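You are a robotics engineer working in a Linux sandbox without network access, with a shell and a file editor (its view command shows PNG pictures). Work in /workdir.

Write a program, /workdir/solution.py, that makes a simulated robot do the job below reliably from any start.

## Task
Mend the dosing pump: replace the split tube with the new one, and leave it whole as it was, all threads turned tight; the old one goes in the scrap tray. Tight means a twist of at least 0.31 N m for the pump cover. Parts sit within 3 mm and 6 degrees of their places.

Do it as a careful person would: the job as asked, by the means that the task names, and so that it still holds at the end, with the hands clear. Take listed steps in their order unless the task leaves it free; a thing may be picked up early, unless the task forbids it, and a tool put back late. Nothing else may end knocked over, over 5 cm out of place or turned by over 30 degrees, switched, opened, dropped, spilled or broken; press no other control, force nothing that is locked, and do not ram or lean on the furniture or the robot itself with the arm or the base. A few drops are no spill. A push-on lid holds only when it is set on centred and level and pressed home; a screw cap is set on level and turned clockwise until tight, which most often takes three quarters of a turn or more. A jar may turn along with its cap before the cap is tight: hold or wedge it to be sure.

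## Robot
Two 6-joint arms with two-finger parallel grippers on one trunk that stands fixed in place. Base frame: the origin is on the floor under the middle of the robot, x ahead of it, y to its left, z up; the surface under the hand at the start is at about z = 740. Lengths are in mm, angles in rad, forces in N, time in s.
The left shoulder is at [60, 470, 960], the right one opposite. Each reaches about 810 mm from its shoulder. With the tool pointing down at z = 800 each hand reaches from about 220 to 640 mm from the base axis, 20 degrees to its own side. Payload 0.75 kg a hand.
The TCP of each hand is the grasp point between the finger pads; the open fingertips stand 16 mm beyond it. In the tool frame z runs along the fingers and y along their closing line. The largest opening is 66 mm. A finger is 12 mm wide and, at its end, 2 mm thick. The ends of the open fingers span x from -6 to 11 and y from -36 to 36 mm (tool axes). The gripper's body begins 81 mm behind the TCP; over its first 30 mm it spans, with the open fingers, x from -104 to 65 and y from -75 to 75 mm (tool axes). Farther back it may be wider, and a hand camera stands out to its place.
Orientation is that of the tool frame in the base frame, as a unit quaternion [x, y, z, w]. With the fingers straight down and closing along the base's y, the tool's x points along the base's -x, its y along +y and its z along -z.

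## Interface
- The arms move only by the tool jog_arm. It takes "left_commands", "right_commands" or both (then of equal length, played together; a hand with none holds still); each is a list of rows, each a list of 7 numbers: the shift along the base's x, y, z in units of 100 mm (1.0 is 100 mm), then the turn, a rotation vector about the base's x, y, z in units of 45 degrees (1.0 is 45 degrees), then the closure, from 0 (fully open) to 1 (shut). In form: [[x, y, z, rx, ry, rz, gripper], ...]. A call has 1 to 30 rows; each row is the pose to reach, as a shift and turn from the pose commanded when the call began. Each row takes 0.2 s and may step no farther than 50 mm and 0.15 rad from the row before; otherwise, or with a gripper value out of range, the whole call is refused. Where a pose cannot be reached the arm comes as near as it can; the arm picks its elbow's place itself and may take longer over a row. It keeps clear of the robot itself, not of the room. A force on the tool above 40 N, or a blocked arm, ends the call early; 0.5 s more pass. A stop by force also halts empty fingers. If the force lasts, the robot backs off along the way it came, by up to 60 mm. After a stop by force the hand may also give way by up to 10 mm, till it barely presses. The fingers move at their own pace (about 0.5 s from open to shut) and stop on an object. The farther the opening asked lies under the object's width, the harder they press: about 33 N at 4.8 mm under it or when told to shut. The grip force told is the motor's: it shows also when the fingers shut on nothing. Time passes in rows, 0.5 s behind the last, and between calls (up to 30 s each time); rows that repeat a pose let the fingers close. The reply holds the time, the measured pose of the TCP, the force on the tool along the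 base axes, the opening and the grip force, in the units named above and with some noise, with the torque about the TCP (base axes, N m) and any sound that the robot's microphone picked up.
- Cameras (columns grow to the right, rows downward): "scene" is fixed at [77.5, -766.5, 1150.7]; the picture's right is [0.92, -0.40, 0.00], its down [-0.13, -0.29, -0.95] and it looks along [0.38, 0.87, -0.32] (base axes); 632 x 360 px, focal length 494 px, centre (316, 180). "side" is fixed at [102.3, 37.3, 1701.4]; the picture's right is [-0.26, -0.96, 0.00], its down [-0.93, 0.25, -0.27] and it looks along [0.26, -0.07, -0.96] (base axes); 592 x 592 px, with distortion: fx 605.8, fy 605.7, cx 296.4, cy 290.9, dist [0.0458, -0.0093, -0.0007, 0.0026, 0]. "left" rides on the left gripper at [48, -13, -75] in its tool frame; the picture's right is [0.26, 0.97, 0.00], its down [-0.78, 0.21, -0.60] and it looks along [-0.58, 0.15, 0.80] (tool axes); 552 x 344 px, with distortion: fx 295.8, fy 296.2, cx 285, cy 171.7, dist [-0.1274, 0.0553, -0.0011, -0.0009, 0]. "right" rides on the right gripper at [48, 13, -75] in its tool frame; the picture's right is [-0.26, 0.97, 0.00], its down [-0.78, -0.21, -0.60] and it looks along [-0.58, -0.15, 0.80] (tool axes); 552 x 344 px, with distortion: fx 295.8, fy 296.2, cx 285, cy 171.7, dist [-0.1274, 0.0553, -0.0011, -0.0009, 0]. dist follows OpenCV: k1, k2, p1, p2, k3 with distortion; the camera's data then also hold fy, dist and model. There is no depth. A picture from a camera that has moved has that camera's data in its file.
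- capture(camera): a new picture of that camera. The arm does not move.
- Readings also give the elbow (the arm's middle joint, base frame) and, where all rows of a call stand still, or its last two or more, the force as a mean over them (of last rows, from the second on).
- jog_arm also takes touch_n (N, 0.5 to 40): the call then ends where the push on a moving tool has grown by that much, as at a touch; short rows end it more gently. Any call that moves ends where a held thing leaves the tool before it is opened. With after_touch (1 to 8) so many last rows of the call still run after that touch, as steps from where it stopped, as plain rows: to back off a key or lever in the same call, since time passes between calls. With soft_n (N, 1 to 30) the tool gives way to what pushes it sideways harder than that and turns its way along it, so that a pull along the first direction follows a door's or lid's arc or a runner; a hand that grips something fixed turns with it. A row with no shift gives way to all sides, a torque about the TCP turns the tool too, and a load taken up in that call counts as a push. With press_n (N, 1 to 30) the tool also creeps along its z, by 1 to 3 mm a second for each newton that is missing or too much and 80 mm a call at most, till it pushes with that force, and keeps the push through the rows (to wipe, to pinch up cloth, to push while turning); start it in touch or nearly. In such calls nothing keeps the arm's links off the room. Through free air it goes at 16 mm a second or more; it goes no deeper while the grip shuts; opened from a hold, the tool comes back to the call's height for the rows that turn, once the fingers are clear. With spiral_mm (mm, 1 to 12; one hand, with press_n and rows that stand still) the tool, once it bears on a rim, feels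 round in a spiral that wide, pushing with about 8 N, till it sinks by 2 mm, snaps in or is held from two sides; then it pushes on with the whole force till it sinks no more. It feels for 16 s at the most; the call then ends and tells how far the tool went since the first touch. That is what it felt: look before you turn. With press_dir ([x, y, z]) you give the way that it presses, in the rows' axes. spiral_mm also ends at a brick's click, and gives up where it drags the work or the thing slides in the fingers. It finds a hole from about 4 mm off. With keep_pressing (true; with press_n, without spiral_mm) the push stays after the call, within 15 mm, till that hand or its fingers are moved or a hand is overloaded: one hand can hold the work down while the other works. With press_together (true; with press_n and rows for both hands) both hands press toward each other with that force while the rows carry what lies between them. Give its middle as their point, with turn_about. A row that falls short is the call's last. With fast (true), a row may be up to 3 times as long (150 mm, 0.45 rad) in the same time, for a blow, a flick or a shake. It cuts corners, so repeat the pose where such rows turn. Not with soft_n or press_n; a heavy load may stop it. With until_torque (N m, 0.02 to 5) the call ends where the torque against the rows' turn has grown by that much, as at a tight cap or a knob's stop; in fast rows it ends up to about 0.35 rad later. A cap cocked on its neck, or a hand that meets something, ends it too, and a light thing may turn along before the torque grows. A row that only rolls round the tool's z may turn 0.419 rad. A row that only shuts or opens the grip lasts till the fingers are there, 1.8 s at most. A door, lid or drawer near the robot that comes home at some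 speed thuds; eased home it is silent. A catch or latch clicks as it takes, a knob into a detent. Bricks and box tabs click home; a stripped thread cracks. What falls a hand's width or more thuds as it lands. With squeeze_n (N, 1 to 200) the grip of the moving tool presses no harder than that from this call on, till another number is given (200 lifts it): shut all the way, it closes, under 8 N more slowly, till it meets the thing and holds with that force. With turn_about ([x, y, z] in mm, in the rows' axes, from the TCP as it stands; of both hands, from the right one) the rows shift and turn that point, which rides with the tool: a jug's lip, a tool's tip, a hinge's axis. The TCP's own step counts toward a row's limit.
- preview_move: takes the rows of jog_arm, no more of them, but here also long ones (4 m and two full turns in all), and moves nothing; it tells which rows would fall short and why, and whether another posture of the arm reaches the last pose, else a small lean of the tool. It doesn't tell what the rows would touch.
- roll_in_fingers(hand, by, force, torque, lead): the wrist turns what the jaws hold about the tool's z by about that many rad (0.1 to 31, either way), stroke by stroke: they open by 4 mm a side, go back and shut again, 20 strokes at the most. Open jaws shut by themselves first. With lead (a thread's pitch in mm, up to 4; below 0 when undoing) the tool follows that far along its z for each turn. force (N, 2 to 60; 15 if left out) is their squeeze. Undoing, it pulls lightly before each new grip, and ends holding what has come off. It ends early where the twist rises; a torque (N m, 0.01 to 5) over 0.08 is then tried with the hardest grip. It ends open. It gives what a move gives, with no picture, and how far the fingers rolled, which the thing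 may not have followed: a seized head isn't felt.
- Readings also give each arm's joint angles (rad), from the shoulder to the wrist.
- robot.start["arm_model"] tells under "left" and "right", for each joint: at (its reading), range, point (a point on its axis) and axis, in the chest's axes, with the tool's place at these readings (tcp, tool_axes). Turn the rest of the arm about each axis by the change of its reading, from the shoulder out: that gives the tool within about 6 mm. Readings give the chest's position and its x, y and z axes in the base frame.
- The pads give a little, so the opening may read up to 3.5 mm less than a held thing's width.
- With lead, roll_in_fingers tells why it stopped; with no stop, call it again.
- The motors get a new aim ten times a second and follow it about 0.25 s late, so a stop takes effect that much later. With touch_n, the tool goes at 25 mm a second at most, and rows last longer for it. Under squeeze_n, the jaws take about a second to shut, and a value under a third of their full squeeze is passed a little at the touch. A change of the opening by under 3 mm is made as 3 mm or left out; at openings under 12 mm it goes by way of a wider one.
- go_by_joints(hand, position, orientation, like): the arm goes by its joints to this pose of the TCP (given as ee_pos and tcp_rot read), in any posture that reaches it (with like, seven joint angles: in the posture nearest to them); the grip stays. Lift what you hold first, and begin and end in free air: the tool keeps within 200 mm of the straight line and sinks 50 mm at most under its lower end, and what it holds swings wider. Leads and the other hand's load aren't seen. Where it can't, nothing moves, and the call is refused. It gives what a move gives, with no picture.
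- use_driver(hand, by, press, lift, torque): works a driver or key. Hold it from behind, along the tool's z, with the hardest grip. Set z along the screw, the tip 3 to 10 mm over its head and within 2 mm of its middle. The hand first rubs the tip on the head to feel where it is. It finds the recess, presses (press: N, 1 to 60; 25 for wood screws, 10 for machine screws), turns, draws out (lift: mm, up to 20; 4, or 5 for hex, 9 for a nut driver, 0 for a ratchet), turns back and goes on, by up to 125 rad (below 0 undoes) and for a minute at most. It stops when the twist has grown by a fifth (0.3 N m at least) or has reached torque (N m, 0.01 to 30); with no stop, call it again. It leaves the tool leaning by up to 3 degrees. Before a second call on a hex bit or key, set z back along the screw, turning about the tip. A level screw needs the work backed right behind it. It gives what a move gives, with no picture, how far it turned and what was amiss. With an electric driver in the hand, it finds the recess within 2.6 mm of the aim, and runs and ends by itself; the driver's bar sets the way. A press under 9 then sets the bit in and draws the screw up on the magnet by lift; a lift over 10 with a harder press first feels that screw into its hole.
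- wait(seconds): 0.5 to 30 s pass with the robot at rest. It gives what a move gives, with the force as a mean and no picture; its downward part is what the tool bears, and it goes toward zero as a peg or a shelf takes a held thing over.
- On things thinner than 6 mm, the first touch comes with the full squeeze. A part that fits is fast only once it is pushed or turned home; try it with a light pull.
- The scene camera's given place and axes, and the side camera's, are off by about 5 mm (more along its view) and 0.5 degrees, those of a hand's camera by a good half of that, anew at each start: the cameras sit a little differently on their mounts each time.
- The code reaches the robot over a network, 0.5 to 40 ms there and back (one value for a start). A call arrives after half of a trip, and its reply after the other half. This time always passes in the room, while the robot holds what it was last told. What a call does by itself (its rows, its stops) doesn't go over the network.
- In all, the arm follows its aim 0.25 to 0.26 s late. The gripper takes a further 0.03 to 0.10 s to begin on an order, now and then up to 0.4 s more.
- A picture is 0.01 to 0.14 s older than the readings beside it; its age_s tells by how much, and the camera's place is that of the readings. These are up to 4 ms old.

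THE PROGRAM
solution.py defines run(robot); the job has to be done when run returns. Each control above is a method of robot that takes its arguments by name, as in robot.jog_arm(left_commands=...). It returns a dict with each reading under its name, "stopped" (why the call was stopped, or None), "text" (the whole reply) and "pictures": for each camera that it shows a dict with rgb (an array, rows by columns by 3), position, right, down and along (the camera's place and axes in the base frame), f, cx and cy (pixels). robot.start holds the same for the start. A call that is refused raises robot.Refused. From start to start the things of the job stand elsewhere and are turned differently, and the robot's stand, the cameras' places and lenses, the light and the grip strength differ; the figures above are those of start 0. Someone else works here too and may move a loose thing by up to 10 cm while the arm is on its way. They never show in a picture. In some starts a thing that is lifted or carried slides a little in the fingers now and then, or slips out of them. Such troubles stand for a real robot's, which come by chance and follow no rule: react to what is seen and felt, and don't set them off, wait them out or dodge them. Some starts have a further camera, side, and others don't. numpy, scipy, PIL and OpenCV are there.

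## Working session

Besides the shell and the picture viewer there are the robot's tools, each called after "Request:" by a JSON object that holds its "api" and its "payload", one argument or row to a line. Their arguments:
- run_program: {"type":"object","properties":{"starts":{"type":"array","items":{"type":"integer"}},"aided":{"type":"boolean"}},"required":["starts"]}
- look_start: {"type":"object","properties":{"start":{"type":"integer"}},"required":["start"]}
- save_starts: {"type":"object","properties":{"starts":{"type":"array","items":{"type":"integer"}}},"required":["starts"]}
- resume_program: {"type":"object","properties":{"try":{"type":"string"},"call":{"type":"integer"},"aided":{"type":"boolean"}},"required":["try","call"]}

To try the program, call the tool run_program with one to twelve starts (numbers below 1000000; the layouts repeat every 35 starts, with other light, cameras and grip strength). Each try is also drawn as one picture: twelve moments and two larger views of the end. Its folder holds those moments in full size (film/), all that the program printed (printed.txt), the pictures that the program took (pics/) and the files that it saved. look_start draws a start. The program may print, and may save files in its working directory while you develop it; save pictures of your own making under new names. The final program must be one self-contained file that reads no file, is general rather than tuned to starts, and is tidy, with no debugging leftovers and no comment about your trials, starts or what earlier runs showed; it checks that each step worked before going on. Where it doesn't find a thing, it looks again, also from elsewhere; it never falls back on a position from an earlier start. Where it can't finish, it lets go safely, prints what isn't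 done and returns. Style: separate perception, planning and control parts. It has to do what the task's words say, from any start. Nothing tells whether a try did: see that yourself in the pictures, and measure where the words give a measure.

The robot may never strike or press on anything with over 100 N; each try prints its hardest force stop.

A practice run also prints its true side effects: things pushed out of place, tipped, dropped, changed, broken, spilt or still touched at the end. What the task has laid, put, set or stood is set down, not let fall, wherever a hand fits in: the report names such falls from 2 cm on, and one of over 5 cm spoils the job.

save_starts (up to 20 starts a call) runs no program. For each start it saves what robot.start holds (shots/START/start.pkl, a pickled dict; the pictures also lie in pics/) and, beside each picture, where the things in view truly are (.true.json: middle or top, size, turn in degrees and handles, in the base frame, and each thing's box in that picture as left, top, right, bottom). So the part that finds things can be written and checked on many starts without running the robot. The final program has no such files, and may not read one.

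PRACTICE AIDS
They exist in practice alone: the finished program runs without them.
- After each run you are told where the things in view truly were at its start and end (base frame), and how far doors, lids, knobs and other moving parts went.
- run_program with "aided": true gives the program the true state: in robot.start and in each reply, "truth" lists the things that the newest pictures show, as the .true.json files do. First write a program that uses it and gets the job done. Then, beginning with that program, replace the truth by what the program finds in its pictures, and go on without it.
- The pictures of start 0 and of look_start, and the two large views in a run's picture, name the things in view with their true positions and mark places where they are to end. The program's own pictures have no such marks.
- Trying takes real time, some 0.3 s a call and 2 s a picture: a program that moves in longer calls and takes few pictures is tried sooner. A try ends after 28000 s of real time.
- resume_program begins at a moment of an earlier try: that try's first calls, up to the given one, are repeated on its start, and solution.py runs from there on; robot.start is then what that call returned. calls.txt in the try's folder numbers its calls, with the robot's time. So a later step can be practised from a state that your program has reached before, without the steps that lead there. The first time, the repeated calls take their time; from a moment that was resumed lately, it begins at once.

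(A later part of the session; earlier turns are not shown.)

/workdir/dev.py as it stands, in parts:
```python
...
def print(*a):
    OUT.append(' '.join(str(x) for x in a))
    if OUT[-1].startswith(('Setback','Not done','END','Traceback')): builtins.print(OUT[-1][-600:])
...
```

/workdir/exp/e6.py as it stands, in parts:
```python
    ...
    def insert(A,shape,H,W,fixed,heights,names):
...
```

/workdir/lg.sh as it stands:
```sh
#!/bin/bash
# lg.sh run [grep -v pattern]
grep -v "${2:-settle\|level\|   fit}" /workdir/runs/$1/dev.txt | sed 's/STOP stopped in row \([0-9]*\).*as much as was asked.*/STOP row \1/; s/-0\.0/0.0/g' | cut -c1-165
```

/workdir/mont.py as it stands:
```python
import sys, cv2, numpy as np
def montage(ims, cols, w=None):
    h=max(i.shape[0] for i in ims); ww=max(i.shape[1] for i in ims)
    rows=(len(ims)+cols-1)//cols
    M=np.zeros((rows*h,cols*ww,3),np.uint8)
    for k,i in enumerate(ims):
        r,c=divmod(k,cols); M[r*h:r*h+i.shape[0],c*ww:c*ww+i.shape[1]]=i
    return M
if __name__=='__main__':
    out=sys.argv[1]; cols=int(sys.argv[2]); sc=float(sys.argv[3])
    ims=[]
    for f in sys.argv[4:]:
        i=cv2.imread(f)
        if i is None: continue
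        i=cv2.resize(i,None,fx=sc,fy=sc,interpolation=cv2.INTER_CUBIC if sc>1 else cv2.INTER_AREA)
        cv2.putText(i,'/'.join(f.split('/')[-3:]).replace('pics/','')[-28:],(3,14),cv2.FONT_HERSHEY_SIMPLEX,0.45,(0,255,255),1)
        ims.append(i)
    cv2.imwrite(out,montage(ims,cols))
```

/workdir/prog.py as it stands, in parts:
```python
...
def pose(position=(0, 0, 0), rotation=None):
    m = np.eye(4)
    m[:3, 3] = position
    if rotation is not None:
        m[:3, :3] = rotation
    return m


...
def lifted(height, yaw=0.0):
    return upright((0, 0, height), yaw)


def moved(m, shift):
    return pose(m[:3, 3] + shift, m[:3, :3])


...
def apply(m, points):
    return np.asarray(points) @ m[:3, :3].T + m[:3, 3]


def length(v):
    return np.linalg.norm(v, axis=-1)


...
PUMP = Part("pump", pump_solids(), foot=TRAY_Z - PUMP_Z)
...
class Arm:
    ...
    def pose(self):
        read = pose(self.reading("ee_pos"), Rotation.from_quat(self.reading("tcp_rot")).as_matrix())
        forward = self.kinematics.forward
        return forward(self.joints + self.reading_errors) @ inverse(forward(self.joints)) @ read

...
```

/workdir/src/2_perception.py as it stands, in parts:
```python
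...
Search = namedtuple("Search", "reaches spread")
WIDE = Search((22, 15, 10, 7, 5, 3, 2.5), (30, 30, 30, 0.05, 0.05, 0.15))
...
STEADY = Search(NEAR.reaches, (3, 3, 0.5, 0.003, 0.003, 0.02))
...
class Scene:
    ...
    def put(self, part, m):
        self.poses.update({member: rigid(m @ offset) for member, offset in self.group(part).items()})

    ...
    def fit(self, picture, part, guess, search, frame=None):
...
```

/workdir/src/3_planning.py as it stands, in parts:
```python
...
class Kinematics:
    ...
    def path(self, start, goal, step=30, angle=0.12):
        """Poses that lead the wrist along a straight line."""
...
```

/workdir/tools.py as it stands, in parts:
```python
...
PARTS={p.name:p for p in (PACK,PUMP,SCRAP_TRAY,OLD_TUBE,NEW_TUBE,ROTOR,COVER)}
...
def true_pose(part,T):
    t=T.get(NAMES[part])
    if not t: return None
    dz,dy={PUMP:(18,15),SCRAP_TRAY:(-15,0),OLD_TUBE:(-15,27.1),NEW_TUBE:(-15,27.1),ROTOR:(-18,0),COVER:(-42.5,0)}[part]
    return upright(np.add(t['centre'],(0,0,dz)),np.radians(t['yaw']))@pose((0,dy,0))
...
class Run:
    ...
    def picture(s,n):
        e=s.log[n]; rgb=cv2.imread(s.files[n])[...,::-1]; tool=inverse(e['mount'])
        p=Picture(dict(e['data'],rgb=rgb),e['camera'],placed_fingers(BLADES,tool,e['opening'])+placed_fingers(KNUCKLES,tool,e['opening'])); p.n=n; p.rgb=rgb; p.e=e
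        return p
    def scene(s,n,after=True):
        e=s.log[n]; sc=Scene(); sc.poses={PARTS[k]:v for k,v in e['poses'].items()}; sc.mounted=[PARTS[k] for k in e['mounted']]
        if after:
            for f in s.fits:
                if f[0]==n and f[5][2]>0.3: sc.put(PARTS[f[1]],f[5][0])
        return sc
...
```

Request:
{"api": "run_program", "payload": {
  "starts": [70,71,72,75,76,77,79,82,85,89,90,93],
  "aided": true
}}

```text
start 70: the program ran to its end; ended at 566 s after 360 calls; force stops 0; side effects: none; picture: runs/039_start70/film.png
truly, at the start (base frame, mm): dosing pump middle [355.0, -15.0, 789.0], turned -91.0 degrees; new tube middle [329.0, 113.0, 760.0], turned -88.0 degrees; pump rotor middle [370.0, -15.0, 825.0], turned -91.0 degrees; pump cover middle [370.0, -15.0, 849.0], turned -91.0 degrees; split tube middle [342.0, -14.0, 822.0], turned -91.0 degrees; scrap tray top [397.0, -193.0, 749.0], turned -88.0 degrees; scrap tray middle [397.0, -193.0, 760.0], turned -88.0 degrees; service tray middle [402.0, -45.0, 748.0], turned -88.0 degrees
truly, at the end (base frame, mm): dosing pump middle [355.0, -23.0, 789.0], turned -88.0 degrees; new tube middle [344.0, -23.0, 822.0], turned -87.0 degrees; pump rotor middle [369.0, -22.0, 825.0], turned -87.0 degrees; pump cover middle [369.0, -22.0, 850.0], turned 86.0 degrees; split tube middle [397.0, -194.0, 764.0], turned -88.0 degrees; scrap tray top [398.0, -193.0, 749.0], turned -88.0 degrees; blue coupling middle [361.0, -491.0, 748.0], turned 0.0 degrees; scrap tray middle [398.0, -193.0, 760.0], turned -88.0 degrees; red coupling middle [447.0, -481.0, 748.0], turned 0.0 degrees; detergent pack middle [565.0, -504.0, 822.0], turned -90.0 degrees; red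 coupling middle [318.0, -601.0, 748.0], turned 0.0 degrees; black plug middle [275.0, -633.0, 748.0], turned -180.0 degrees; rinse aid pack middle [565.0, -605.0, 822.0], turned -90.0 degrees; service tray middle [403.0, -44.0, 748.0], turned -88.0 degrees; blue coupling middle [404.0, -651.0, 748.0], turned 0.0 degrees
Setback: the cover slipped out of the fingers.
Setback: the pump is not where it was.
Setback: the cover is not on the pump.
END 360 calls 566.3 s; cpu 34 new tubeT(0 2 0|t0 y1) rotorT(1 -0 0|t0 y1)

start 71: the program ran to its end; ended at 493 s after 320 calls; force stops 0; side effects: none; picture: runs/039_start71/film.png
truly, at the start (base frame, mm): dosing pump middle [433.0, -14.0, 789.0], turned -95.0 degrees; new tube middle [373.0, 136.0, 760.0], turned -90.0 degrees; pump rotor middle [448.0, -15.0, 825.0], turned -95.0 degrees; pump cover middle [448.0, -15.0, 849.0], turned -95.0 degrees; split tube middle [420.0, -13.0, 822.0], turned -95.0 degrees; scrap tray top [429.0, -172.0, 749.0], turned -90.0 degrees; service tray middle [440.0, -24.0, 748.0], turned -90.0 degrees; scrap tray middle [429.0, -172.0, 760.0], turned -90.0 degrees
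truly, at the end (base frame, mm): dosing pump middle [437.0, -20.0, 789.0], turned -100.0 degrees; new tube middle [427.0, -18.0, 822.0], turned -100.0 degrees; pump rotor middle [452.0, -23.0, 825.0], turned -98.0 degrees; pump cover middle [452.0, -22.0, 850.0], turned -105.0 degrees; split tube middle [431.0, -173.0, 764.0], turned -91.0 degrees; scrap tray top [430.0, -172.0, 749.0], turned -90.0 degrees; blue coupling middle [411.0, -441.0, 748.0], turned 0.0 degrees; red coupling middle [497.0, -431.0, 748.0], turned 0.0 degrees; red coupling middle [368.0, -551.0, 748.0], turned 0.0 degrees; scrap tray middle [430.0, -172.0, 760.0], turned -90.0 degrees; black plug middle [325.0, -583.0, 748.0], turned 180.0 degrees; detergent pack middle [614.0, -454.0, 822.0], turned -90.0 degrees; rinse aid pack middle [614.0, -555.0, 822.0], turned -90.0 degrees; blue hose middle [412.0, -675.0, 744.0]
END 320 calls 493.4 s; cpu 19 new tubeT(1 1 0|t0 y-0) rotorT(1 0 0|t0 y1)

start 72: the program ran to its end; ended at 460 s after 316 calls; force stops 0; side effects: none; picture: runs/039_start72/film.png
truly, at the start (base frame, mm): dosing pump middle [437.0, 28.0, 789.0], turned -74.0 degrees; new tube middle [453.0, 175.0, 760.0], turned -102.0 degrees; pump rotor middle [452.0, 32.0, 825.0], turned -74.0 degrees; pump cover middle [452.0, 32.0, 849.0], turned -74.0 degrees; split tube middle [425.0, 25.0, 822.0], turned -74.0 degrees; scrap tray top [428.0, -126.0, 749.0], turned -91.0 degrees; scrap tray middle [428.0, -126.0, 760.0], turned -91.0 degrees; service tray middle [441.0, 22.0, 748.0], turned -91.0 degrees; blue coupling middle [411.0, -441.0, 748.0], turned 0.0 degrees
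truly, at the end (base frame, mm): dosing pump middle [438.0, 28.0, 789.0], turned -73.0 degrees; new tube middle [428.0, 26.0, 822.0], turned -74.0 degrees; pump rotor middle [453.0, 33.0, 825.0], turned -70.0 degrees; pump cover middle [453.0, 33.0, 850.0], turned -72.0 degrees; split tube middle [429.0, -129.0, 764.0], turned -92.0 degrees; scrap tray top [429.0, -126.0, 749.0], turned -91.0 degrees; blue coupling middle [411.0, -441.0, 748.0], turned 0.0 degrees; red coupling middle [368.0, -551.0, 748.0], turned 0.0 degrees; red coupling middle [497.0, -431.0, 748.0], turned 0.0 degrees; black plug middle [325.0, -583.0, 748.0], turned 180.0 degrees; scrap tray middle [429.0, -126.0, 760.0], turned -91.0 degrees; detergent pack middle [614.0, -454.0, 822.0], turned -90.0 degrees; blue coupling middle [454.0, -601.0, 748.0], turned 0.0 degrees; rinse aid pack middle [614.0, -555.0, 822.0], turned -90.0 degrees; blue hose middle [412.0, -675.0, 744.0]
END 316 calls 460.1 s; cpu 23 new tubeT(-1 2 0|t0 y-1) rotorT(-0 1 0|t0 y3)

start 75: the program ran to its end; ended at 497 s after 332 calls; force stops 0; side effects: none; picture: runs/039_start75/film.png
truly, at the start (base frame, mm): dosing pump middle [358.0, 94.0, 789.0], turned -82.0 degrees; new tube middle [350.0, 243.0, 760.0], turned -95.0 degrees; pump rotor middle [373.0, 96.0, 825.0], turned -82.0 degrees; pump cover middle [373.0, 96.0, 849.0], turned -82.0 degrees; split tube middle [346.0, 92.0, 822.0], turned -82.0 degrees; scrap tray top [382.0, -69.0, 749.0], turned -95.0 degrees; scrap tray middle [382.0, -69.0, 760.0], turned -95.0 degrees; service tray middle [404.0, 78.0, 748.0], turned -95.0 degrees; blue coupling middle [361.0, -341.0, 748.0], turned 0.0 degrees; red coupling middle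 [447.0, -331.0, 748.0], turned 0.0 degrees; pump leaflet middle [717.0, 116.0, 873.0], turned -85.0 degrees; detergent pack middle [564.0, -355.0, 822.0], turned -90.0 degrees
truly, at the end (base frame, mm): dosing pump middle [360.0, 92.0, 789.0], turned -82.0 degrees; new tube middle [349.0, 91.0, 822.0], turned -81.0 degrees; pump rotor middle [374.0, 94.0, 825.0], turned -82.0 degrees; pump cover middle [375.0, 94.0, 850.0], turned -78.0 degrees; split tube middle [386.0, -71.0, 764.0], turned -95.0 degrees; scrap tray top [383.0, -70.0, 749.0], turned -95.0 degrees; blue coupling middle [361.0, -341.0, 748.0], turned 0.0 degrees; red coupling middle [318.0, -451.0, 748.0], turned 0.0 degrees; black plug middle [275.0, -483.0, 748.0], turned 180.0 degrees; red coupling middle [447.0, -331.0, 748.0], turned 0.0 degrees; detergent pack middle [564.0, -355.0, 822.0], turned -90.0 degrees; blue coupling middle [404.0, -501.0, 748.0], turned 0.0 degrees; rinse aid pack middle [564.0, -456.0, 822.0], turned -90.0 degrees; blue hose middle [362.0, -575.0, 744.0]; red hose middle [447.0, -565.0, 744.0]; scrap tray middle [383.0, -70.0, 760.0], turned -95.0 degrees
Setback: the new tube is not where it was.
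END 332 calls 496.5 s; cpu 38 new tubeT(-1 1 0|t0 y1) rotorT(-0 -1 0|t0 y-0)

start 76: the program ran to its end; ended at 452 s after 296 calls; force stops 0; side effects: none; picture: runs/039_start76/film.png
truly, at the start (base frame, mm): dosing pump middle [411.0, -16.0, 789.0], turned -107.0 degrees; new tube middle [399.0, 119.0, 760.0], turned -93.0 degrees; pump rotor middle [425.0, -20.0, 825.0], turned -107.0 degrees; pump cover middle [425.0, -20.0, 849.0], turned -107.0 degrees; split tube middle [399.0, -12.0, 822.0], turned -107.0 degrees; scrap tray top [438.0, -192.0, 749.0], turned -93.0 degrees; scrap tray middle [438.0, -192.0, 760.0], turned -93.0 degrees; service tray middle [456.0, -45.0, 748.0], turned -93.0 degrees; blue coupling middle [411.0, -441.0, 748.0], turned 0.0 degrees; detergent pack middle [614.0, -454.0, 822.0], turned -90.0 degrees; pump leaflet middle [772.0, 53.0, 873.0], turned -97.0 degrees
truly, at the end (base frame, mm): dosing pump middle [409.0, -17.0, 789.0], turned -103.0 degrees; new tube middle [399.0, -15.0, 822.0], turned -103.0 degrees; pump rotor middle [423.0, -20.0, 825.0], turned -101.0 degrees; pump cover middle [424.0, -20.0, 850.0], turned -106.0 degrees; split tube middle [434.0, -192.0, 764.0], turned -93.0 degrees; scrap tray top [438.0, -192.0, 749.0], turned -93.0 degrees; blue coupling middle [411.0, -441.0, 748.0], turned 0.0 degrees; scrap tray middle [438.0, -192.0, 760.0], turned -93.0 degrees; red coupling middle [497.0, -431.0, 748.0], turned 0.0 degrees; red coupling middle [368.0, -551.0, 748.0], turned 0.0 degrees; black plug middle [325.0, -583.0, 748.0], turned 180.0 degrees; detergent pack middle [614.0, -454.0, 822.0], turned -90.0 degrees; rinse aid pack middle [614.0, -555.0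, 822.0], turned -90.0 degrees; service tray middle [457.0, -45.0, 748.0], turned -93.0 degrees
END 296 calls 452.0 s; cpu 23 new tubeT(0 2 0|t0 y-0) rotorT(-0 -1 0|t0 y2)

start 77: the program ran to its end; ended at 502 s after 346 calls; force stops 0; side effects: none; picture: runs/039_start77/film.png
truly, at the start (base frame, mm): dosing pump middle [373.0, 54.0, 789.0], turned -99.0 degrees; new tube middle [480.0, 198.0, 760.0], turned -107.0 degrees; pump rotor middle [388.0, 51.0, 825.0], turned -99.0 degrees; pump cover middle [388.0, 51.0, 849.0], turned -99.0 degrees; split tube middle [361.0, 55.0, 822.0], turned -99.0 degrees; scrap tray top [393.0, -107.0, 749.0], turned -93.0 degrees; scrap tray middle [393.0, -107.0, 760.0], turned -93.0 degrees; service tray middle [410.0, 41.0, 748.0], turned -93.0 degrees; blue coupling middle [361.0, -341.0, 748.0], turned 0.0 degrees; red coupling middle [447.0, -331.0, 748.0], turned 0.0 degrees; detergent pack middle [564.0, -355.0, 822.0], turned -90.0 degrees; pump leaflet middle [721.0, 48.0, 873.0], turned -95.0 degrees; red coupling middle [318.0, -451.0, 748.0], turned 0.0 degrees
truly, at the end (base frame, mm): dosing pump middle [375.0, 50.0, 789.0], turned -99.0 degrees; new tube middle [365.0, 52.0, 822.0], turned -98.0 degrees; pump rotor middle [390.0, 48.0, 825.0], turned -98.0 degrees; pump cover middle [390.0, 48.0, 850.0], turned -99.0 degrees; split tube middle [394.0, -111.0, 764.0], turned -93.0 degrees; scrap tray top [395.0, -109.0, 749.0], turned -93.0 degrees; blue coupling middle [361.0, -341.0, 748.0], turned 0.0 degrees; red coupling middle [318.0, -451.0, 748.0], turned 0.0 degrees; black plug middle [275.0, -483.0, 748.0], turned 180.0 degrees; red coupling middle [447.0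, -331.0, 748.0], turned 0.0 degrees; detergent pack middle [564.0, -355.0, 822.0], turned -90.0 degrees; blue coupling middle [404.0, -501.0, 748.0], turned 0.0 degrees; rinse aid pack middle [564.0, -456.0, 822.0], turned -90.0 degrees; blue hose middle [362.0, -575.0, 744.0]; scrap tray middle [395.0, -109.0, 760.0], turned -93.0 degrees; red hose middle [447.0, -565.0, 744.0]
END 346 calls 502.0 s; cpu 31 new tubeT(-1 2 0|t0 y1) rotorT(-0 0 0|t0 y2)

start 79: the program ran to its end; ended at 420 s after 288 calls; force stops 0; side effects: none; picture: runs/039_start79/film.png
truly, at the start (base frame, mm): dosing pump middle [409.0, 60.0, 789.0], turned -87.0 degrees; new tube middle [377.0, 191.0, 760.0], turned -87.0 degrees; pump rotor middle [424.0, 61.0, 825.0], turned -87.0 degrees; pump cover middle [424.0, 61.0, 849.0], turned -87.0 degrees; split tube middle [397.0, 59.0, 822.0], turned -87.0 degrees; scrap tray top [448.0, -114.0, 749.0], turned -87.0 degrees; scrap tray middle [448.0, -114.0, 760.0], turned -87.0 degrees; service tray middle [451.0, 34.0, 748.0], turned -87.0 degrees; blue coupling middle [411.0, -341.0, 748.0], turned 0.0 degrees; red coupling middle [497.0, -331.0, 748.0], turned 0.0 degrees; detergent pack middle [615.0, -354.0, 822.0], turned -90.0 degrees; red coupling middle [368.0, -451.0, 748.0], turned 0.0 degrees; black plug middle [325.0, -483.0, 748.0], turned -180.0 degrees
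truly, at the end (base frame, mm): dosing pump middle [412.0, 63.0, 789.0], turned -83.0 degrees; new tube middle [401.0, 61.0, 822.0], turned -82.0 degrees; pump rotor middle [426.0, 64.0, 825.0], turned -81.0 degrees; pump cover middle [426.0, 64.0, 850.0], turned -80.0 degrees; split tube middle [444.0, -117.0, 764.0], turned -87.0 degrees; scrap tray top [448.0, -115.0, 749.0], turned -87.0 degrees; blue coupling middle [411.0, -341.0, 748.0], turned 0.0 degrees; red coupling middle [368.0, -451.0, 748.0], turned 0.0 degrees; black plug middle [325.0, -483.0, 748.0], turned -180.0 degrees; red coupling middle [497.0, -331.0, 748.0], turned 0.0 degrees; blue coupling middle [454.0, -501.0, 748.0], turned 0.0 degrees; detergent pack middle [615.0, -354.0, 822.0], turned -90.0 degrees; blue hose middle [412.0, -575.0, 744.0]; rinse aid pack middle [615.0, -455.0, 822.0], turned -90.0 degrees; scrap tray middle [448.0, -115.0, 760.0], turned -87.0 degrees; red hose middle [497.0, -565.0, 744.0]
END 288 calls 419.6 s; cpu 20 new tubeT(0 1 0|t0 y1) rotorT(1 -1 0|t0 y2)

start 82: the program ran to its end; ended at 462 s after 312 calls; force stops 0; side effects: none; picture: runs/039_start82/film.png
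truly, at the start (base frame, mm): dosing pump middle [424.0, -17.0, 789.0], turned -104.0 degrees; new tube middle [399.0, 127.0, 760.0], turned -94.0 degrees; pump rotor middle [438.0, -21.0, 825.0], turned -104.0 degrees; pump cover middle [438.0, -21.0, 849.0], turned -104.0 degrees; split tube middle [412.0, -14.0, 822.0], turned -104.0 degrees; scrap tray top [432.0, -184.0, 749.0], turned -94.0 degrees; scrap tray middle [432.0, -184.0, 760.0], turned -94.0 degrees; service tray middle [454.0, -37.0, 748.0], turned -94.0 degrees
truly, at the end (base frame, mm): dosing pump middle [425.0, -19.0, 789.0], turned -106.0 degrees; new tube middle [416.0, -16.0, 822.0], turned -106.0 degrees; pump rotor middle [440.0, -23.0, 825.0], turned -106.0 degrees; pump cover middle [440.0, -23.0, 850.0], turned -110.0 degrees; split tube middle [431.0, -185.0, 764.0], turned -95.0 degrees; scrap tray top [433.0, -184.0, 749.0], turned -94.0 degrees; blue coupling middle [411.0, -441.0, 748.0], turned 0.0 degrees; scrap tray middle [433.0, -184.0, 760.0], turned -94.0 degrees; red coupling middle [368.0, -551.0, 748.0], turned 0.0 degrees; red coupling middle [497.0, -431.0, 748.0], turned 0.0 degrees; black plug middle [325.0, -583.0, 748.0], turned 180.0 degrees; detergent pack middle [614.0, -454.0, 822.0], turned -90.0 degrees; blue coupling middle [454.0, -601.0, 748.0], turned 0.0 degrees; rinse aid pack middle [614.0, -555.0, 822.0], turned -90.0 degrees
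END 312 calls 462.4 s; cpu 25 new tubeT(-0 2 0|t0 y-0) rotorT(-0 1 0|t0 y-0)

start 85: the program ran to its end; ended at 451 s after 306 calls; force stops 0; side effects: pump cover on the floor; picture: runs/039_start85/film.png
truly, at the start (base frame, mm): dosing pump middle [501.0, -83.0, 789.0], turned -78.0 degrees; new tube middle [397.0, 52.0, 760.0], turned -90.0 degrees; pump rotor middle [515.0, -80.0, 825.0], turned -78.0 degrees; pump cover middle [515.0, -80.0, 849.0], turned -78.0 degrees; split tube middle [489.0, -86.0, 822.0], turned -78.0 degrees; scrap tray top [455.0, -255.0, 749.0], turned -90.0 degrees; service tray middle [465.0, -107.0, 748.0], turned -90.0 degrees; scrap tray middle [455.0, -255.0, 760.0], turned -90.0 degrees
truly, at the end (base frame, mm): dosing pump middle [502.0, -82.0, 789.0], turned -78.0 degrees; new tube middle [491.0, -84.0, 822.0], turned -80.0 degrees; pump rotor middle [516.0, -80.0, 825.0], turned -78.0 degrees; pump cover middle [725.0, -271.0, 23.0], turned 22.0 degrees; split tube middle [457.0, -255.0, 764.0], turned -90.0 degrees; scrap tray top [456.0, -255.0, 749.0], turned -90.0 degrees; scrap tray middle [456.0, -255.0, 760.0], turned -90.0 degrees; red coupling middle [497.0, -481.0, 748.0], turned 0.0 degrees; red coupling middle [368.0, -601.0, 748.0], turned 0.0 degrees; black plug middle [325.0, -633.0, 748.0], turned 180.0 degrees; service tray middle [465.0, -107.0, 748.0], turned -90.0 degrees; detergent pack middle [614.0, -505.0, 822.0], turned -90.0 degrees
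Setback: the cover slipped out of the fingers.
Setback: the fingers missed the cover.
Setback: the fingers missed the cover.
Setback: the fingers missed the cover.
Not done: screw the cover on tight.
END 306 calls 451.1 s; cpu 25 new tubeT(1 1 0|t0 y-2) rotorT(1 -1 0|t0 y0)

start 89: the program ran to its end; ended at 432 s after 310 calls; force stops 1, the hardest at 40 N; side effects: none; picture: runs/039_start89/film.png
truly, at the start (base frame, mm): dosing pump middle [372.0, 53.0, 789.0], turned -91.0 degrees; new tube middle [350.0, 186.0, 760.0], turned -93.0 degrees; pump rotor middle [387.0, 52.0, 825.0], turned -91.0 degrees; pump cover middle [387.0, 52.0, 849.0], turned -91.0 degrees; split tube middle [360.0, 53.0, 822.0], turned -91.0 degrees; scrap tray top [389.0, -125.0, 749.0], turned -93.0 degrees; scrap tray middle [389.0, -125.0, 760.0], turned -93.0 degrees; service tray middle [408.0, 22.0, 748.0], turned -93.0 degrees; blue coupling middle [361.0, -391.0, 748.0], turned 0.0 degrees; red coupling middle [447.0, -381.0, 748.0], turned 0.0 degrees; pump leaflet middle [685.0, 109.0, 873.0], turned -89.0 degrees; detergent pack middle [564.0, -404.0, 822.0], turned -90.0 degrees
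truly, at the end (base frame, mm): dosing pump middle [373.0, 51.0, 789.0], turned -92.0 degrees; new tube middle [362.0, 51.0, 822.0], turned -92.0 degrees; pump rotor middle [388.0, 50.0, 825.0], turned -91.0 degrees; pump cover middle [388.0, 50.0, 850.0], turned -94.0 degrees; split tube middle [387.0, -132.0, 764.0], turned -95.0 degrees; scrap tray top [389.0, -126.0, 749.0], turned -93.0 degrees; blue coupling middle [361.0, -391.0, 748.0], turned 0.0 degrees; red coupling middle [447.0, -381.0, 748.0], turned 0.0 degrees; red coupling middle [318.0, -501.0, 748.0], turned 0.0 degrees; detergent pack middle [564.0, -404.0, 822.0], turned -90.0 degrees; black plug middle [275.0, -533.0, 748.0], turned 180.0 degrees; blue coupling middle [404.0, -551.0, 748.0], turned 0.0 degrees; rinse aid pack middle [564.0, -505.0, 822.0], turned -90.0 degrees; scrap tray middle [389.0, -126.0, 760.0], turned -93.0 degrees; blue hose middle [362.0, -625.0, 744.0]; red hose middle [447.0, -615.0, 744.0]
END 310 calls 432.2 s; cpu 21 new tubeT(-0 1 0|t0 y1) rotorT(0 0 0|t0 y1)

start 90: the program ran to its end; ended at 423 s after 281 calls; force stops 0; side effects: none; picture: runs/039_start90/film.png
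truly, at the start (base frame, mm): dosing pump middle [369.0, -96.0, 789.0], turned -95.0 degrees; new tube middle [343.0, 39.0, 760.0], turned -92.0 degrees; pump rotor middle [384.0, -97.0, 825.0], turned -95.0 degrees; pump cover middle [384.0, -97.0, 849.0], turned -95.0 degrees; split tube middle [357.0, -95.0, 822.0], turned -95.0 degrees; scrap tray top [387.0, -271.0, 749.0], turned -92.0 degrees; scrap tray middle [387.0, -271.0, 760.0], turned -92.0 degrees; service tray middle [404.0, -124.0, 748.0], turned -92.0 degrees; blue coupling middle [361.0, -491.0, 748.0], turned 0.0 degrees; red coupling middle [447.0, -481.0, 748.0], turned 0.0 degrees; detergent pack middle [565.0, -504.0, 822.0], turned -90.0 degrees; pump leaflet middle [705.0, -89.0, 873.0], turned -98.0 degrees
truly, at the end (base frame, mm): dosing pump middle [370.0, -95.0, 789.0], turned -95.0 degrees; new tube middle [359.0, -94.0, 822.0], turned -96.0 degrees; pump rotor middle [384.0, -97.0, 825.0], turned -95.0 degrees; pump cover middle [385.0, -96.0, 850.0], turned -101.0 degrees; split tube middle [388.0, -272.0, 764.0], turned -93.0 degrees; scrap tray top [388.0, -271.0, 749.0], turned -92.0 degrees; scrap tray middle [388.0, -271.0, 760.0], turned -92.0 degrees; blue coupling middle [361.0, -491.0, 748.0], turned 0.0 degrees; red coupling middle [447.0, -481.0, 748.0], turned 0.0 degrees; detergent pack middle [565.0, -504.0, 822.0], turned -90.0 degrees; service tray middle [404.0, -123.0, 748.0], turned -92.0 degrees; red coupling middle [318.0, -601.0, 748.0], turned 0.0 degrees; black plug middle [275.0, -633.0, 748.0], turned -180.0 degrees; rinse aid pack middle [565.0, -605.0, 822.0], turned -90.0 degrees; blue coupling middle [404.0, -651.0, 748.0], turned 0.0 degrees
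END 281 calls 423.3 s; cpu 24 new tubeT(0 1 0|t0 y-1) rotorT(1 -1 0|t0 y0)

start 93: the program ran to its end; ended at 552 s after 369 calls; force stops 0; side effects: none; picture: runs/039_start93/film.png
truly, at the start (base frame, mm): dosing pump middle [452.0, -26.0, 789.0], turned -87.0 degrees; new tube middle [388.0, 139.0, 760.0], turned 82.0 degrees; pump rotor middle [467.0, -25.0, 825.0], turned -87.0 degrees; pump cover middle [467.0, -25.0, 849.0], turned -87.0 degrees; split tube middle [440.0, -27.0, 822.0], turned -87.0 degrees; scrap tray top [390.0, -187.0, 749.0], turned -91.0 degrees; detergent pack middle [564.0, -404.0, 822.0], turned -90.0 degrees; scrap tray middle [390.0, -187.0, 760.0], turned -91.0 degrees; red coupling middle [447.0, -381.0, 748.0], turned 0.0 degrees; blue coupling middle [361.0, -391.0, 748.0], turned 0.0 degrees; rinse aid pack middle [564.0, -505.0, 822.0], turned -90.0 degrees; service tray middle [403.0, -40.0, 748.0], turned -91.0 degrees; red coupling middle [318.0, -501.0, 748.0], turned 0.0 degrees; blue coupling middle [404.0, -551.0, 748.0], turned 0.0 degrees; pump leaflet middle [684.0, -1.0, 873.0], turned -85.0 degrees; red hose middle [447.0, -615.0, 744.0]
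truly, at the end (base frame, mm): dosing pump middle [453.0, -21.0, 789.0], turned -89.0 degrees; new tube middle [443.0, -21.0, 822.0], turned -88.0 degrees; pump rotor middle [468.0, -21.0, 825.0], turned -89.0 degrees; pump cover middle [468.0, -20.0, 850.0], turned -95.0 degrees; split tube middle [388.0, -188.0, 764.0], turned -92.0 degrees; scrap tray top [392.0, -185.0, 749.0], turned -91.0 degrees; blue coupling middle [361.0, -391.0, 748.0], turned 0.0 degrees; red coupling middle [318.0, -501.0, 748.0], turned 0.0 degrees; red coupling middle [447.0, -381.0, 748.0], turned 0.0 degrees; black plug middle [275.0, -533.0, 748.0], turned 180.0 degrees; scrap tray middle [392.0, -185.0, 760.0], turned -91.0 degrees; detergent pack middle [564.0, -404.0, 822.0], turned -90.0 degrees; blue coupling middle [404.0, -551.0, 748.0], turned 0.0 degrees; rinse aid pack middle [564.0, -505.0, 822.0], turned -90.0 degrees; blue hose middle [362.0, -625.0, 744.0]; red hose middle [447.0, -615.0, 744.0]
END 369 calls 552.2 s; cpu 25 new tubeT(0 2 0|t0 y1) rotorT(1 -0 0|t0 y-0)
```

```bash
cd /workdir && ./lg.sh 039_start85 "settle\|level" | sed -n '/Done: fit the rotor/,$p' | cut -c1-170 | head -60; echo =====;  ./lg.sh 039_start70 "settle\|level" | grep -B7 -A12 Setback | cut -c1-170 | head -70
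```

```text
Done: fit the rotor.
   plan cover right (0.0 0.0 63.0|0.0 25.0 0.0)  [294, 572]
   fit233 pump 0.81/593 c0.46 (523.4 -83.2 806.4|-0.5 0.5 -81.7) T(516.7 -78.9 807|t0 y-78)
   plan cover right (0.0 0.0 63.0|0.0 25.0 0.0)  [294, 575]
   fit236 cover 1.00/88 c0.95 1.00/88 c0.95 (350.2 -415.4 718.9|0.0 0.0 -90.5) T(344 -409 720.5|t0 y-87)
   fit239 cover 1.00/131 c0.96 (349.9 -415.2 719.3|0.0 0.0 -90.5) T(344 -409 720.5|t0 y-87)
[242] close_on r (350.2 -415.0 782.6|25.0 -0.7 -90.9) s289 F 3 -1 0 M 0.01 0.14 0.06 tw0.00 w 11.1
[243] STOP stopped in row 8 (right hand): the held thing left the tool; the commanded pose is now the measured one
[243] TEXT ['heard: thud']
Setback: the cover slipped out of the fingers.
   plan cover right (0.0 0.0 63.0|0.0 25.0 0.0)  [290, 575]
   fit248 pump 0.81/612 c0.47 (526.4 -80.1 807.3|-0.1 0.0 -82.1) T(516.7 -78.9 807|t0 y-78)
   plan cover right (0.0 0.0 63.0|0.0 25.0 0.0)  [290, 575]
   anywhere251 cover T(725 -271 -19.5|t151 y22)
   fit251 cover 0.00/91 c0.00 0.00/91 c0.00 NOT SEEN T(725 -271 -19.5|t151 y22)
   anywhere254 cover 0.63/54 c0.58 (407.2 -512.3 726.7|3.1 -3.4 80.2) 0.57/54 c0.56 (406.9 -513.0 726.3|2.5 -3.1 -100.0) T(725 -271 -19.5|t151 y22)
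   fit254 cover 0.00/55 c0.00 0.00/55 c0.00 0.63/54 c0.58 (407.2 -512.3 726.7|3.1 -3.4 -99.8) T(725 -271 -19.5|t151 y22)
   anywhere257 cover T(725 -271 -19.5|t151 y22)
   fit257 cover 0.60/94 c0.58 0.60/94 c0.58 (410.8 -526.2 733.5|0.0 0.0 -99.4) T(725 -271 -19.5|t151 y22)
   plan cover right (0.0 0.0 63.0|0.0 25.0 0.0)  [365, 575]
   anywhere261 cover T(725 -271 -19.5|t151 y22)
   fit261 cover 0.59/92 c0.58 0.60/94 c0.57 (416.2 -526.8 737.0|0.0 0.0 -99.3) T(725 -271 -19.5|t151 y22)
   fit265 cover 0.51/130 c0.47 0.54/119 c0.51 0.56/121 c0.55 (417.9 -530.1 736.9|0.0 0.0 -99.9) T(725 -271 -19.5|t151 y22)
[268] close_on r (418.1 -530.7 798.0|24.7 -4.1 -100.0) s373 F 0 0 0 M 0.05 0.03 0.12 tw0.09 w 0.0
Setback: the fingers missed the cover.
   plan cover right (0.0 0.0 63.0|0.0 25.0 0.0)  [372, 575]
   fit274 pump 0.81/626 c0.46 (526.6 -79.7 807.1|0.0 -0.1 -82.1) T(516.7 -78.9 807|t0 y-78)
   plan cover right (0.0 0.0 63.0|0.0 25.0 0.0)  [372, 575]
   anywhere277 cover T(725 -271 -19.5|t151 y22)
   fit277 cover 0.58/92 c0.57 0.59/93 c0.57 (417.8 -527.2 738.2|0.0 0.0 -99.3) T(725 -271 -19.5|t151 y22)
   fit281 cover 0.51/131 c0.46 0.57/125 c0.54 0.57/121 c0.55 (418.3 -528.4 730.3|0.0 0.0 -99.2) T(725 -271 -19.5|t151 y22)
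[285] close_on r (418.2 -528.8 794.8|24.8 -4.1 -99.3) s373 F 5 -3 -4 M 0.04 0.02 0.1 tw0.08 w 0.0
Setback: the fingers missed the cover.
   plan cover right (0.0 0.0 63.0|0.0 25.0 0.0)  [372, 575]
   fit291 pump 0.79/628 c0.45 (526.0 -79.5 807.0|0.0 0.0 -82.0) T(516.7 -78.9 807|t0 y-78)
   plan cover right (0.0 0.0 63.0|0.0 25.0 0.0)  [372, 574]
   anywhere294 cover 0.53/93 c0.50 (420.4 -526.2 733.7|0.0 0.0 90.6) T(725 -271 -19.5|t151 y22)
   fit294 cover 0.60/93 c0.59 0.62/90 c0.59 0.53/93 c0.50 (417.0 -526.2 734.8|0.0 0.0 -99.1) T(725 -271 -19.5|t151 y22)
   fit297 cover 0.50/127 c0.45 0.56/128 c0.52 0.56/124 c0.53 (417.6 -528.0 729.6|0.0 0.0 -99.4) T(725 -271 -19.5|t151 y22)
[302] close_on r (417.8 -527.7 792.5|24.5 -4.0 -99.4) s371 F 4 -1 -5 M 0.01 0.04 0.03 tw0.01 w 0.0
Setback: the fingers missed the cover.
Not done: screw the cover on tight.
END 306 calls 451.1 s; cpu 25 new tubeT(1 1 0|t0 y-2) rotorT(1 -1 0|t0 y0)
=====
[35] roll r (366.5 -16.6 872.9|0.9 -0.4 -161.9) s555 F -6 -8 -8 M -0.1 0.1 -0.21 tw-0.21 w 11.1
   fit42 pump 0.76/458 c0.46 (364.8 -19.6 806.1|-0.4 0.6 -92.3) T(370 -14.3 807|t0 y-91)
   fit42 cover 1.00/77 c0.95 (368.6 -17.2 810.1|0.0 0.0 -162.2) T(370 -14 810.5|t0 y-161)
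   fit45 cover 1.00/110 c0.93 (367.6 -16.6 810.0|0.0 0.0 -162.0) T(370 -14 810.5|t0 y-161)
[47] close_on r (367.1 -15.7 873.5|0.0 -0.2 18.2) s559 F -2 -5 2 M 0.14 0.02 0.08 tw0.08 w 10.9
[49] roll r (367.1 -15.3 874.2|-0.1 -0.2 122.5) s560 F -2 -2 6 M -0.17 0.24 -0.17 tw-0.17 w 10.9
[53] STOP stopped in row 3 (right hand): the held thing left the tool; the commanded pose is now the measured one
Setback: the cover slipped out of the fingers.
   fit59 pack 1.00/82 c0.87 0.99/82 c0.87 0.68/78 c0.81 (563.0 -519.0 902.0|-0.7 0.5 88.3) T(565 -504 905|t0 y-90)
   fit61 pack 1.00/43 c0.66 1.00/43 c0.66 0.62/48 c0.70 (562.9 -519.5 905.3|-0.5 0.0 88.4) T(565 -504 905|t0 y-90)
   anywhere63 pump 0.67/471 c0.41 (368.1 -17.2 807.0|0.1 0.5 -92.2) T(370 -14.3 807|t0 y-91)
   fit63 pump 0.67/471 c0.41 0.67/471 c0.41 (368.1 -17.2 807.0|0.1 0.5 -92.2) T(370 -14.3 807|t0 y-91)
   fit63 cover 0.00/82 c0.23 NOT SEEN T(370 -14 810.5|t0 y-56)
   anywhere63 cover 1.00/89 c0.95 (370.7 -17.2 810.1|0.0 0.0 -57.5) 1.00/89 c0.95 (371.5 -17.7 809.8|-0.6 -0.6 -57.9) T(370 -14 810.5|t0 y-56)
   fit63 cover 0.00/83 c0.24 0.00/84 c0.23 1.00/89 c0.95 (370.7 -17.2 810.1|0.0 0.0 122.5) T(370 -14 810.5|t0 y-56)
   fit66 cover 1.00/105 c0.82 (369.2 -16.6 810.3|0.0 0.0 122.4) T(370 -14 810.5|t0 y-56)
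[68] close_on r (369.5 -16.5 872.8|0.2 -0.1 -57.7) s559 F 0 -2 5 M 0.03 -0.13 0.05 tw0.05 w 10.9
[70] STOP stopped in row 3 (right hand): the torque grew by the amount asked; the commanded pose is now the measured one
[70] roll r (369.9 -16.6 872.9|0.3 0.1 -50.4) s559 F -1 0 2 M 0.03 -0.15 -0.13 tw-0.13 w 11.8
   fit72 pump 0.18/559 c0.23 NOT SEEN T(369 -21.5 807|t0 y-88)
Setback: the pump is not where it was.
[74] STOP stopped in row 4 (right hand): the force on the tool changed
[77] lower r (368.0 -17.8 875.0|-0.6 0.3 -51.0) s561 F -4 -6 2 M 0.11 -0.15 0.01 tw0.01 w 10.9
   fit83 pack 1.00/82 c0.88 0.99/82 c0.87 0.70/77 c0.81 (565.2 -521.1 904.5|-1.0 0.2 88.2) T(565 -504 905|t0 y-90)
   fit85 pack 1.00/37 c0.70 1.00/36 c0.68 0.60/45 c0.66 (566.0 -519.6 907.5|-0.6 -0.4 88.7) T(565 -504 905|t0 y-90)
   anywhere87 pump 0.67/551 c0.37 (369.0 -24.7 806.8|-0.1 -0.6 -90.0) T(369 -21.5 807|t0 y-88)
   fit87 pump 0.66/553 c0.37 0.67/551 c0.37 (369.0 -24.7 806.8|-0.1 -0.6 -90.0) T(369 -21.5 807|t0 y-88)
   fit87 cover 0.00/75 c0.24 NOT SEEN T(368 -12 804.5|t19 y-49)
   fit87 cover 0.96/81 c0.94 0.99/84 c0.96 (366.1 -10.1 805.3|0.0 0.0 127.5) T(368 -12 804.5|t19 y-49)
Setback: the cover is not on the pump.
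   fit90 pack 1.00/83 c0.82 1.00/83 c0.83 0.62/85 c0.72 (562.9 -517.2 901.4|-0.5 0.4 88.5) T(565 -504 905|t0 y-90)
   fit92 pack 1.00/41 c0.70 1.00/41 c0.70 0.63/51 c0.68 (561.9 -517.6 904.6|-0.1 -0.3 89.1) T(565 -504 905|t0 y-90)
   plan cover right (0.0 0.0 63.0|0.0 -5.0 180.0)  [557]
   fit95 cover 0.97/80 c0.94 1.00/84 c0.97 (365.8 -9.5 805.1|0.0 0.0 127.2) T(368 -12 804.5|t19 y-49)
   fit99 cover 0.92/113 c0.97 (365.9 -8.8 805.2|0.0 0.0 126.8) T(368 -12 804.5|t19 y-49)
[101] close_on r (363.7 -8.1 867.9|3.8 3.3 -53.5) s558 F 4 5 8 M 0.05 0.2 0.04 tw0.02 w 12.7
   spot [ 300. -357.] room 75
   fit105 cover 0.92/99 c0.88 1.00/101 c0.89 (298.2 -359.7 769.0|0.0 0.1 -92.0) T(303 -356 767.5|t12 y91)
[108] STOP stopped in row 4 (right hand): the force on the tool changed
[110] STOP stopped in row 3 (right hand): the force on the tool changed
[110] lower r (296.1 -356.0 786.3|-5.3 0.4 92.4) s273 F -2 -1 2 M 0.02 0.19 0.04 tw0.06 w 11.1
Done: take the cover off.
```

View /workdir/runs/039_start85/film.png

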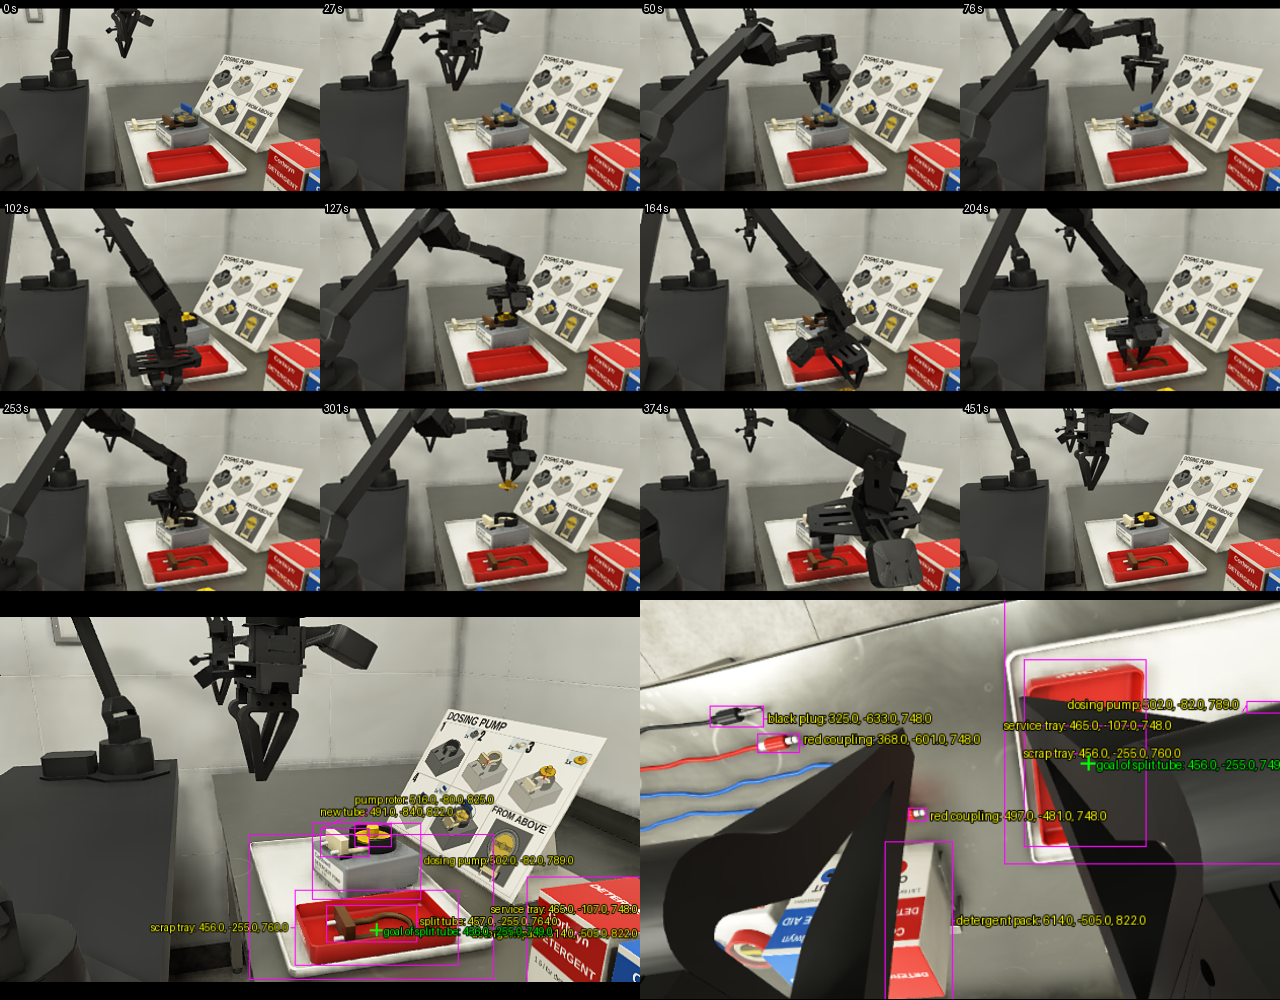

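```bash
cd /workdir && cat > exp/w2.py <<'E'
import sys; sys.path.insert(0,'.')
from tools import *
rng=np.random.default_rng(0)
SH=Search(WIDE.reaches,(10,10,0.5,0.003,0.003,0.08))
best={};bad=[];near=[]
for d in sorted(glob.glob('runs/03[6-9]_*')):
    r=Run(d[5:])
    for f in r.fits:
        e=r.log[f[0]]
        if f[1] in('cover','rotor','new tube','split tube'):
            t=true_pose(PARTS[f[1]],e['truth'])
            if t is None: continue
            part=PARTS[f[1]]; ok=length(apply(t,part.middle)-apply(f[5][0],part.middle))<35
            k=(f[1],'held' if e['load']==f[1] else 'free',bool(ok),d,f[0])
            if f[5][1]>=30: best[k]=max(best.get(k,0),f[5][2])
    for n,e in r.log.items():
        if e['load']=='cover' and any(f[0]==n and f[1]=='pump' and f[3]==tuple(STEADY) for f in r.fits) and rng.random()<0.3:
            p=r.picture(n); sc=r.scene(n); m=sc.poses[PUMP]
            for out,dist in((bad,rng.uniform(35,90)),(near,rng.uniform(5,12))):
                a=rng.uniform(0,6.28); g=moved(m,dist*np.array([np.cos(a),np.sin(a),0]))@lifted(0,rng.uniform(-.06,.06))
                sc.put(PUMP,g); q=sc.fit(p,PUMP,g,SH); q0=sc.fit(p,PUMP,g,STEADY); out.append((q.share,length(q.pose[:3,3]-m[:3,3]),q0.share,length(q0.pose[:3,3]-m[:3,3])))
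for name in('cover','rotor','new tube','split tube'):
  for h in('free','held'):
    for ok in(True,False):
        v=np.array([s for k,s in best.items() if k[:3]==(name,h,ok) and s>0.3])
        if len(v): print(name,h,ok,len(v),np.sort(v)[:8] if ok else np.sort(v)[-8:])
print('bad',np.percentile(np.array(bad)[:,0],[50,90,100]))
print('near',len(near),np.percentile(np.array(near),[0,10,25,50,75,90,100],axis=0))
E
python3 exp/w2.py
```

```text
cover free True 469 [0.67 0.77 0.82 0.83 0.85 0.87 0.89 0.89]
cover free False 11 [0.56 0.57 0.59 0.6  0.6  0.62 0.63 0.76]
cover held True 289 [0.7  0.78 0.82 0.86 0.86 0.86 0.86 0.87]
rotor free True 221 [0.73 0.74 0.75 0.79 0.79 0.79 0.83 0.83]
rotor free False 1 [0.5]
rotor held True 325 [0.67 0.67 0.68 0.68 0.69 0.69 0.7  0.71]
new tube free True 197 [0.6  0.61 0.64 0.64 0.65 0.68 0.7  0.7 ]
new tube free False 1 [0.36]
new tube held True 243 [0.59 0.6  0.6  0.6  0.6  0.61 0.61 0.61]
split tube free True 181 [0.31 0.34 0.35 0.39 0.4  0.41 0.43 0.44]
split tube free False 15 [0.66 0.72 0.72 0.73 0.74 0.78 0.79 0.93]
split tube held True 56 [0.6  0.62 0.63 0.64 0.64 0.65 0.66 0.67]
bad [0.1  0.16 0.22]
near 61 [[ 0.24  0.    0.06  0.03]
 [ 0.45  0.02  0.09  0.08]
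 [ 0.51  0.03  0.14  2.15]
 [ 0.61  0.06  0.21  5.42]
 [ 0.68  0.13  0.35  8.48]
 [ 0.72  0.24  0.65  9.9 ]
 [ 0.79  3.13  0.8  13.43]]
```

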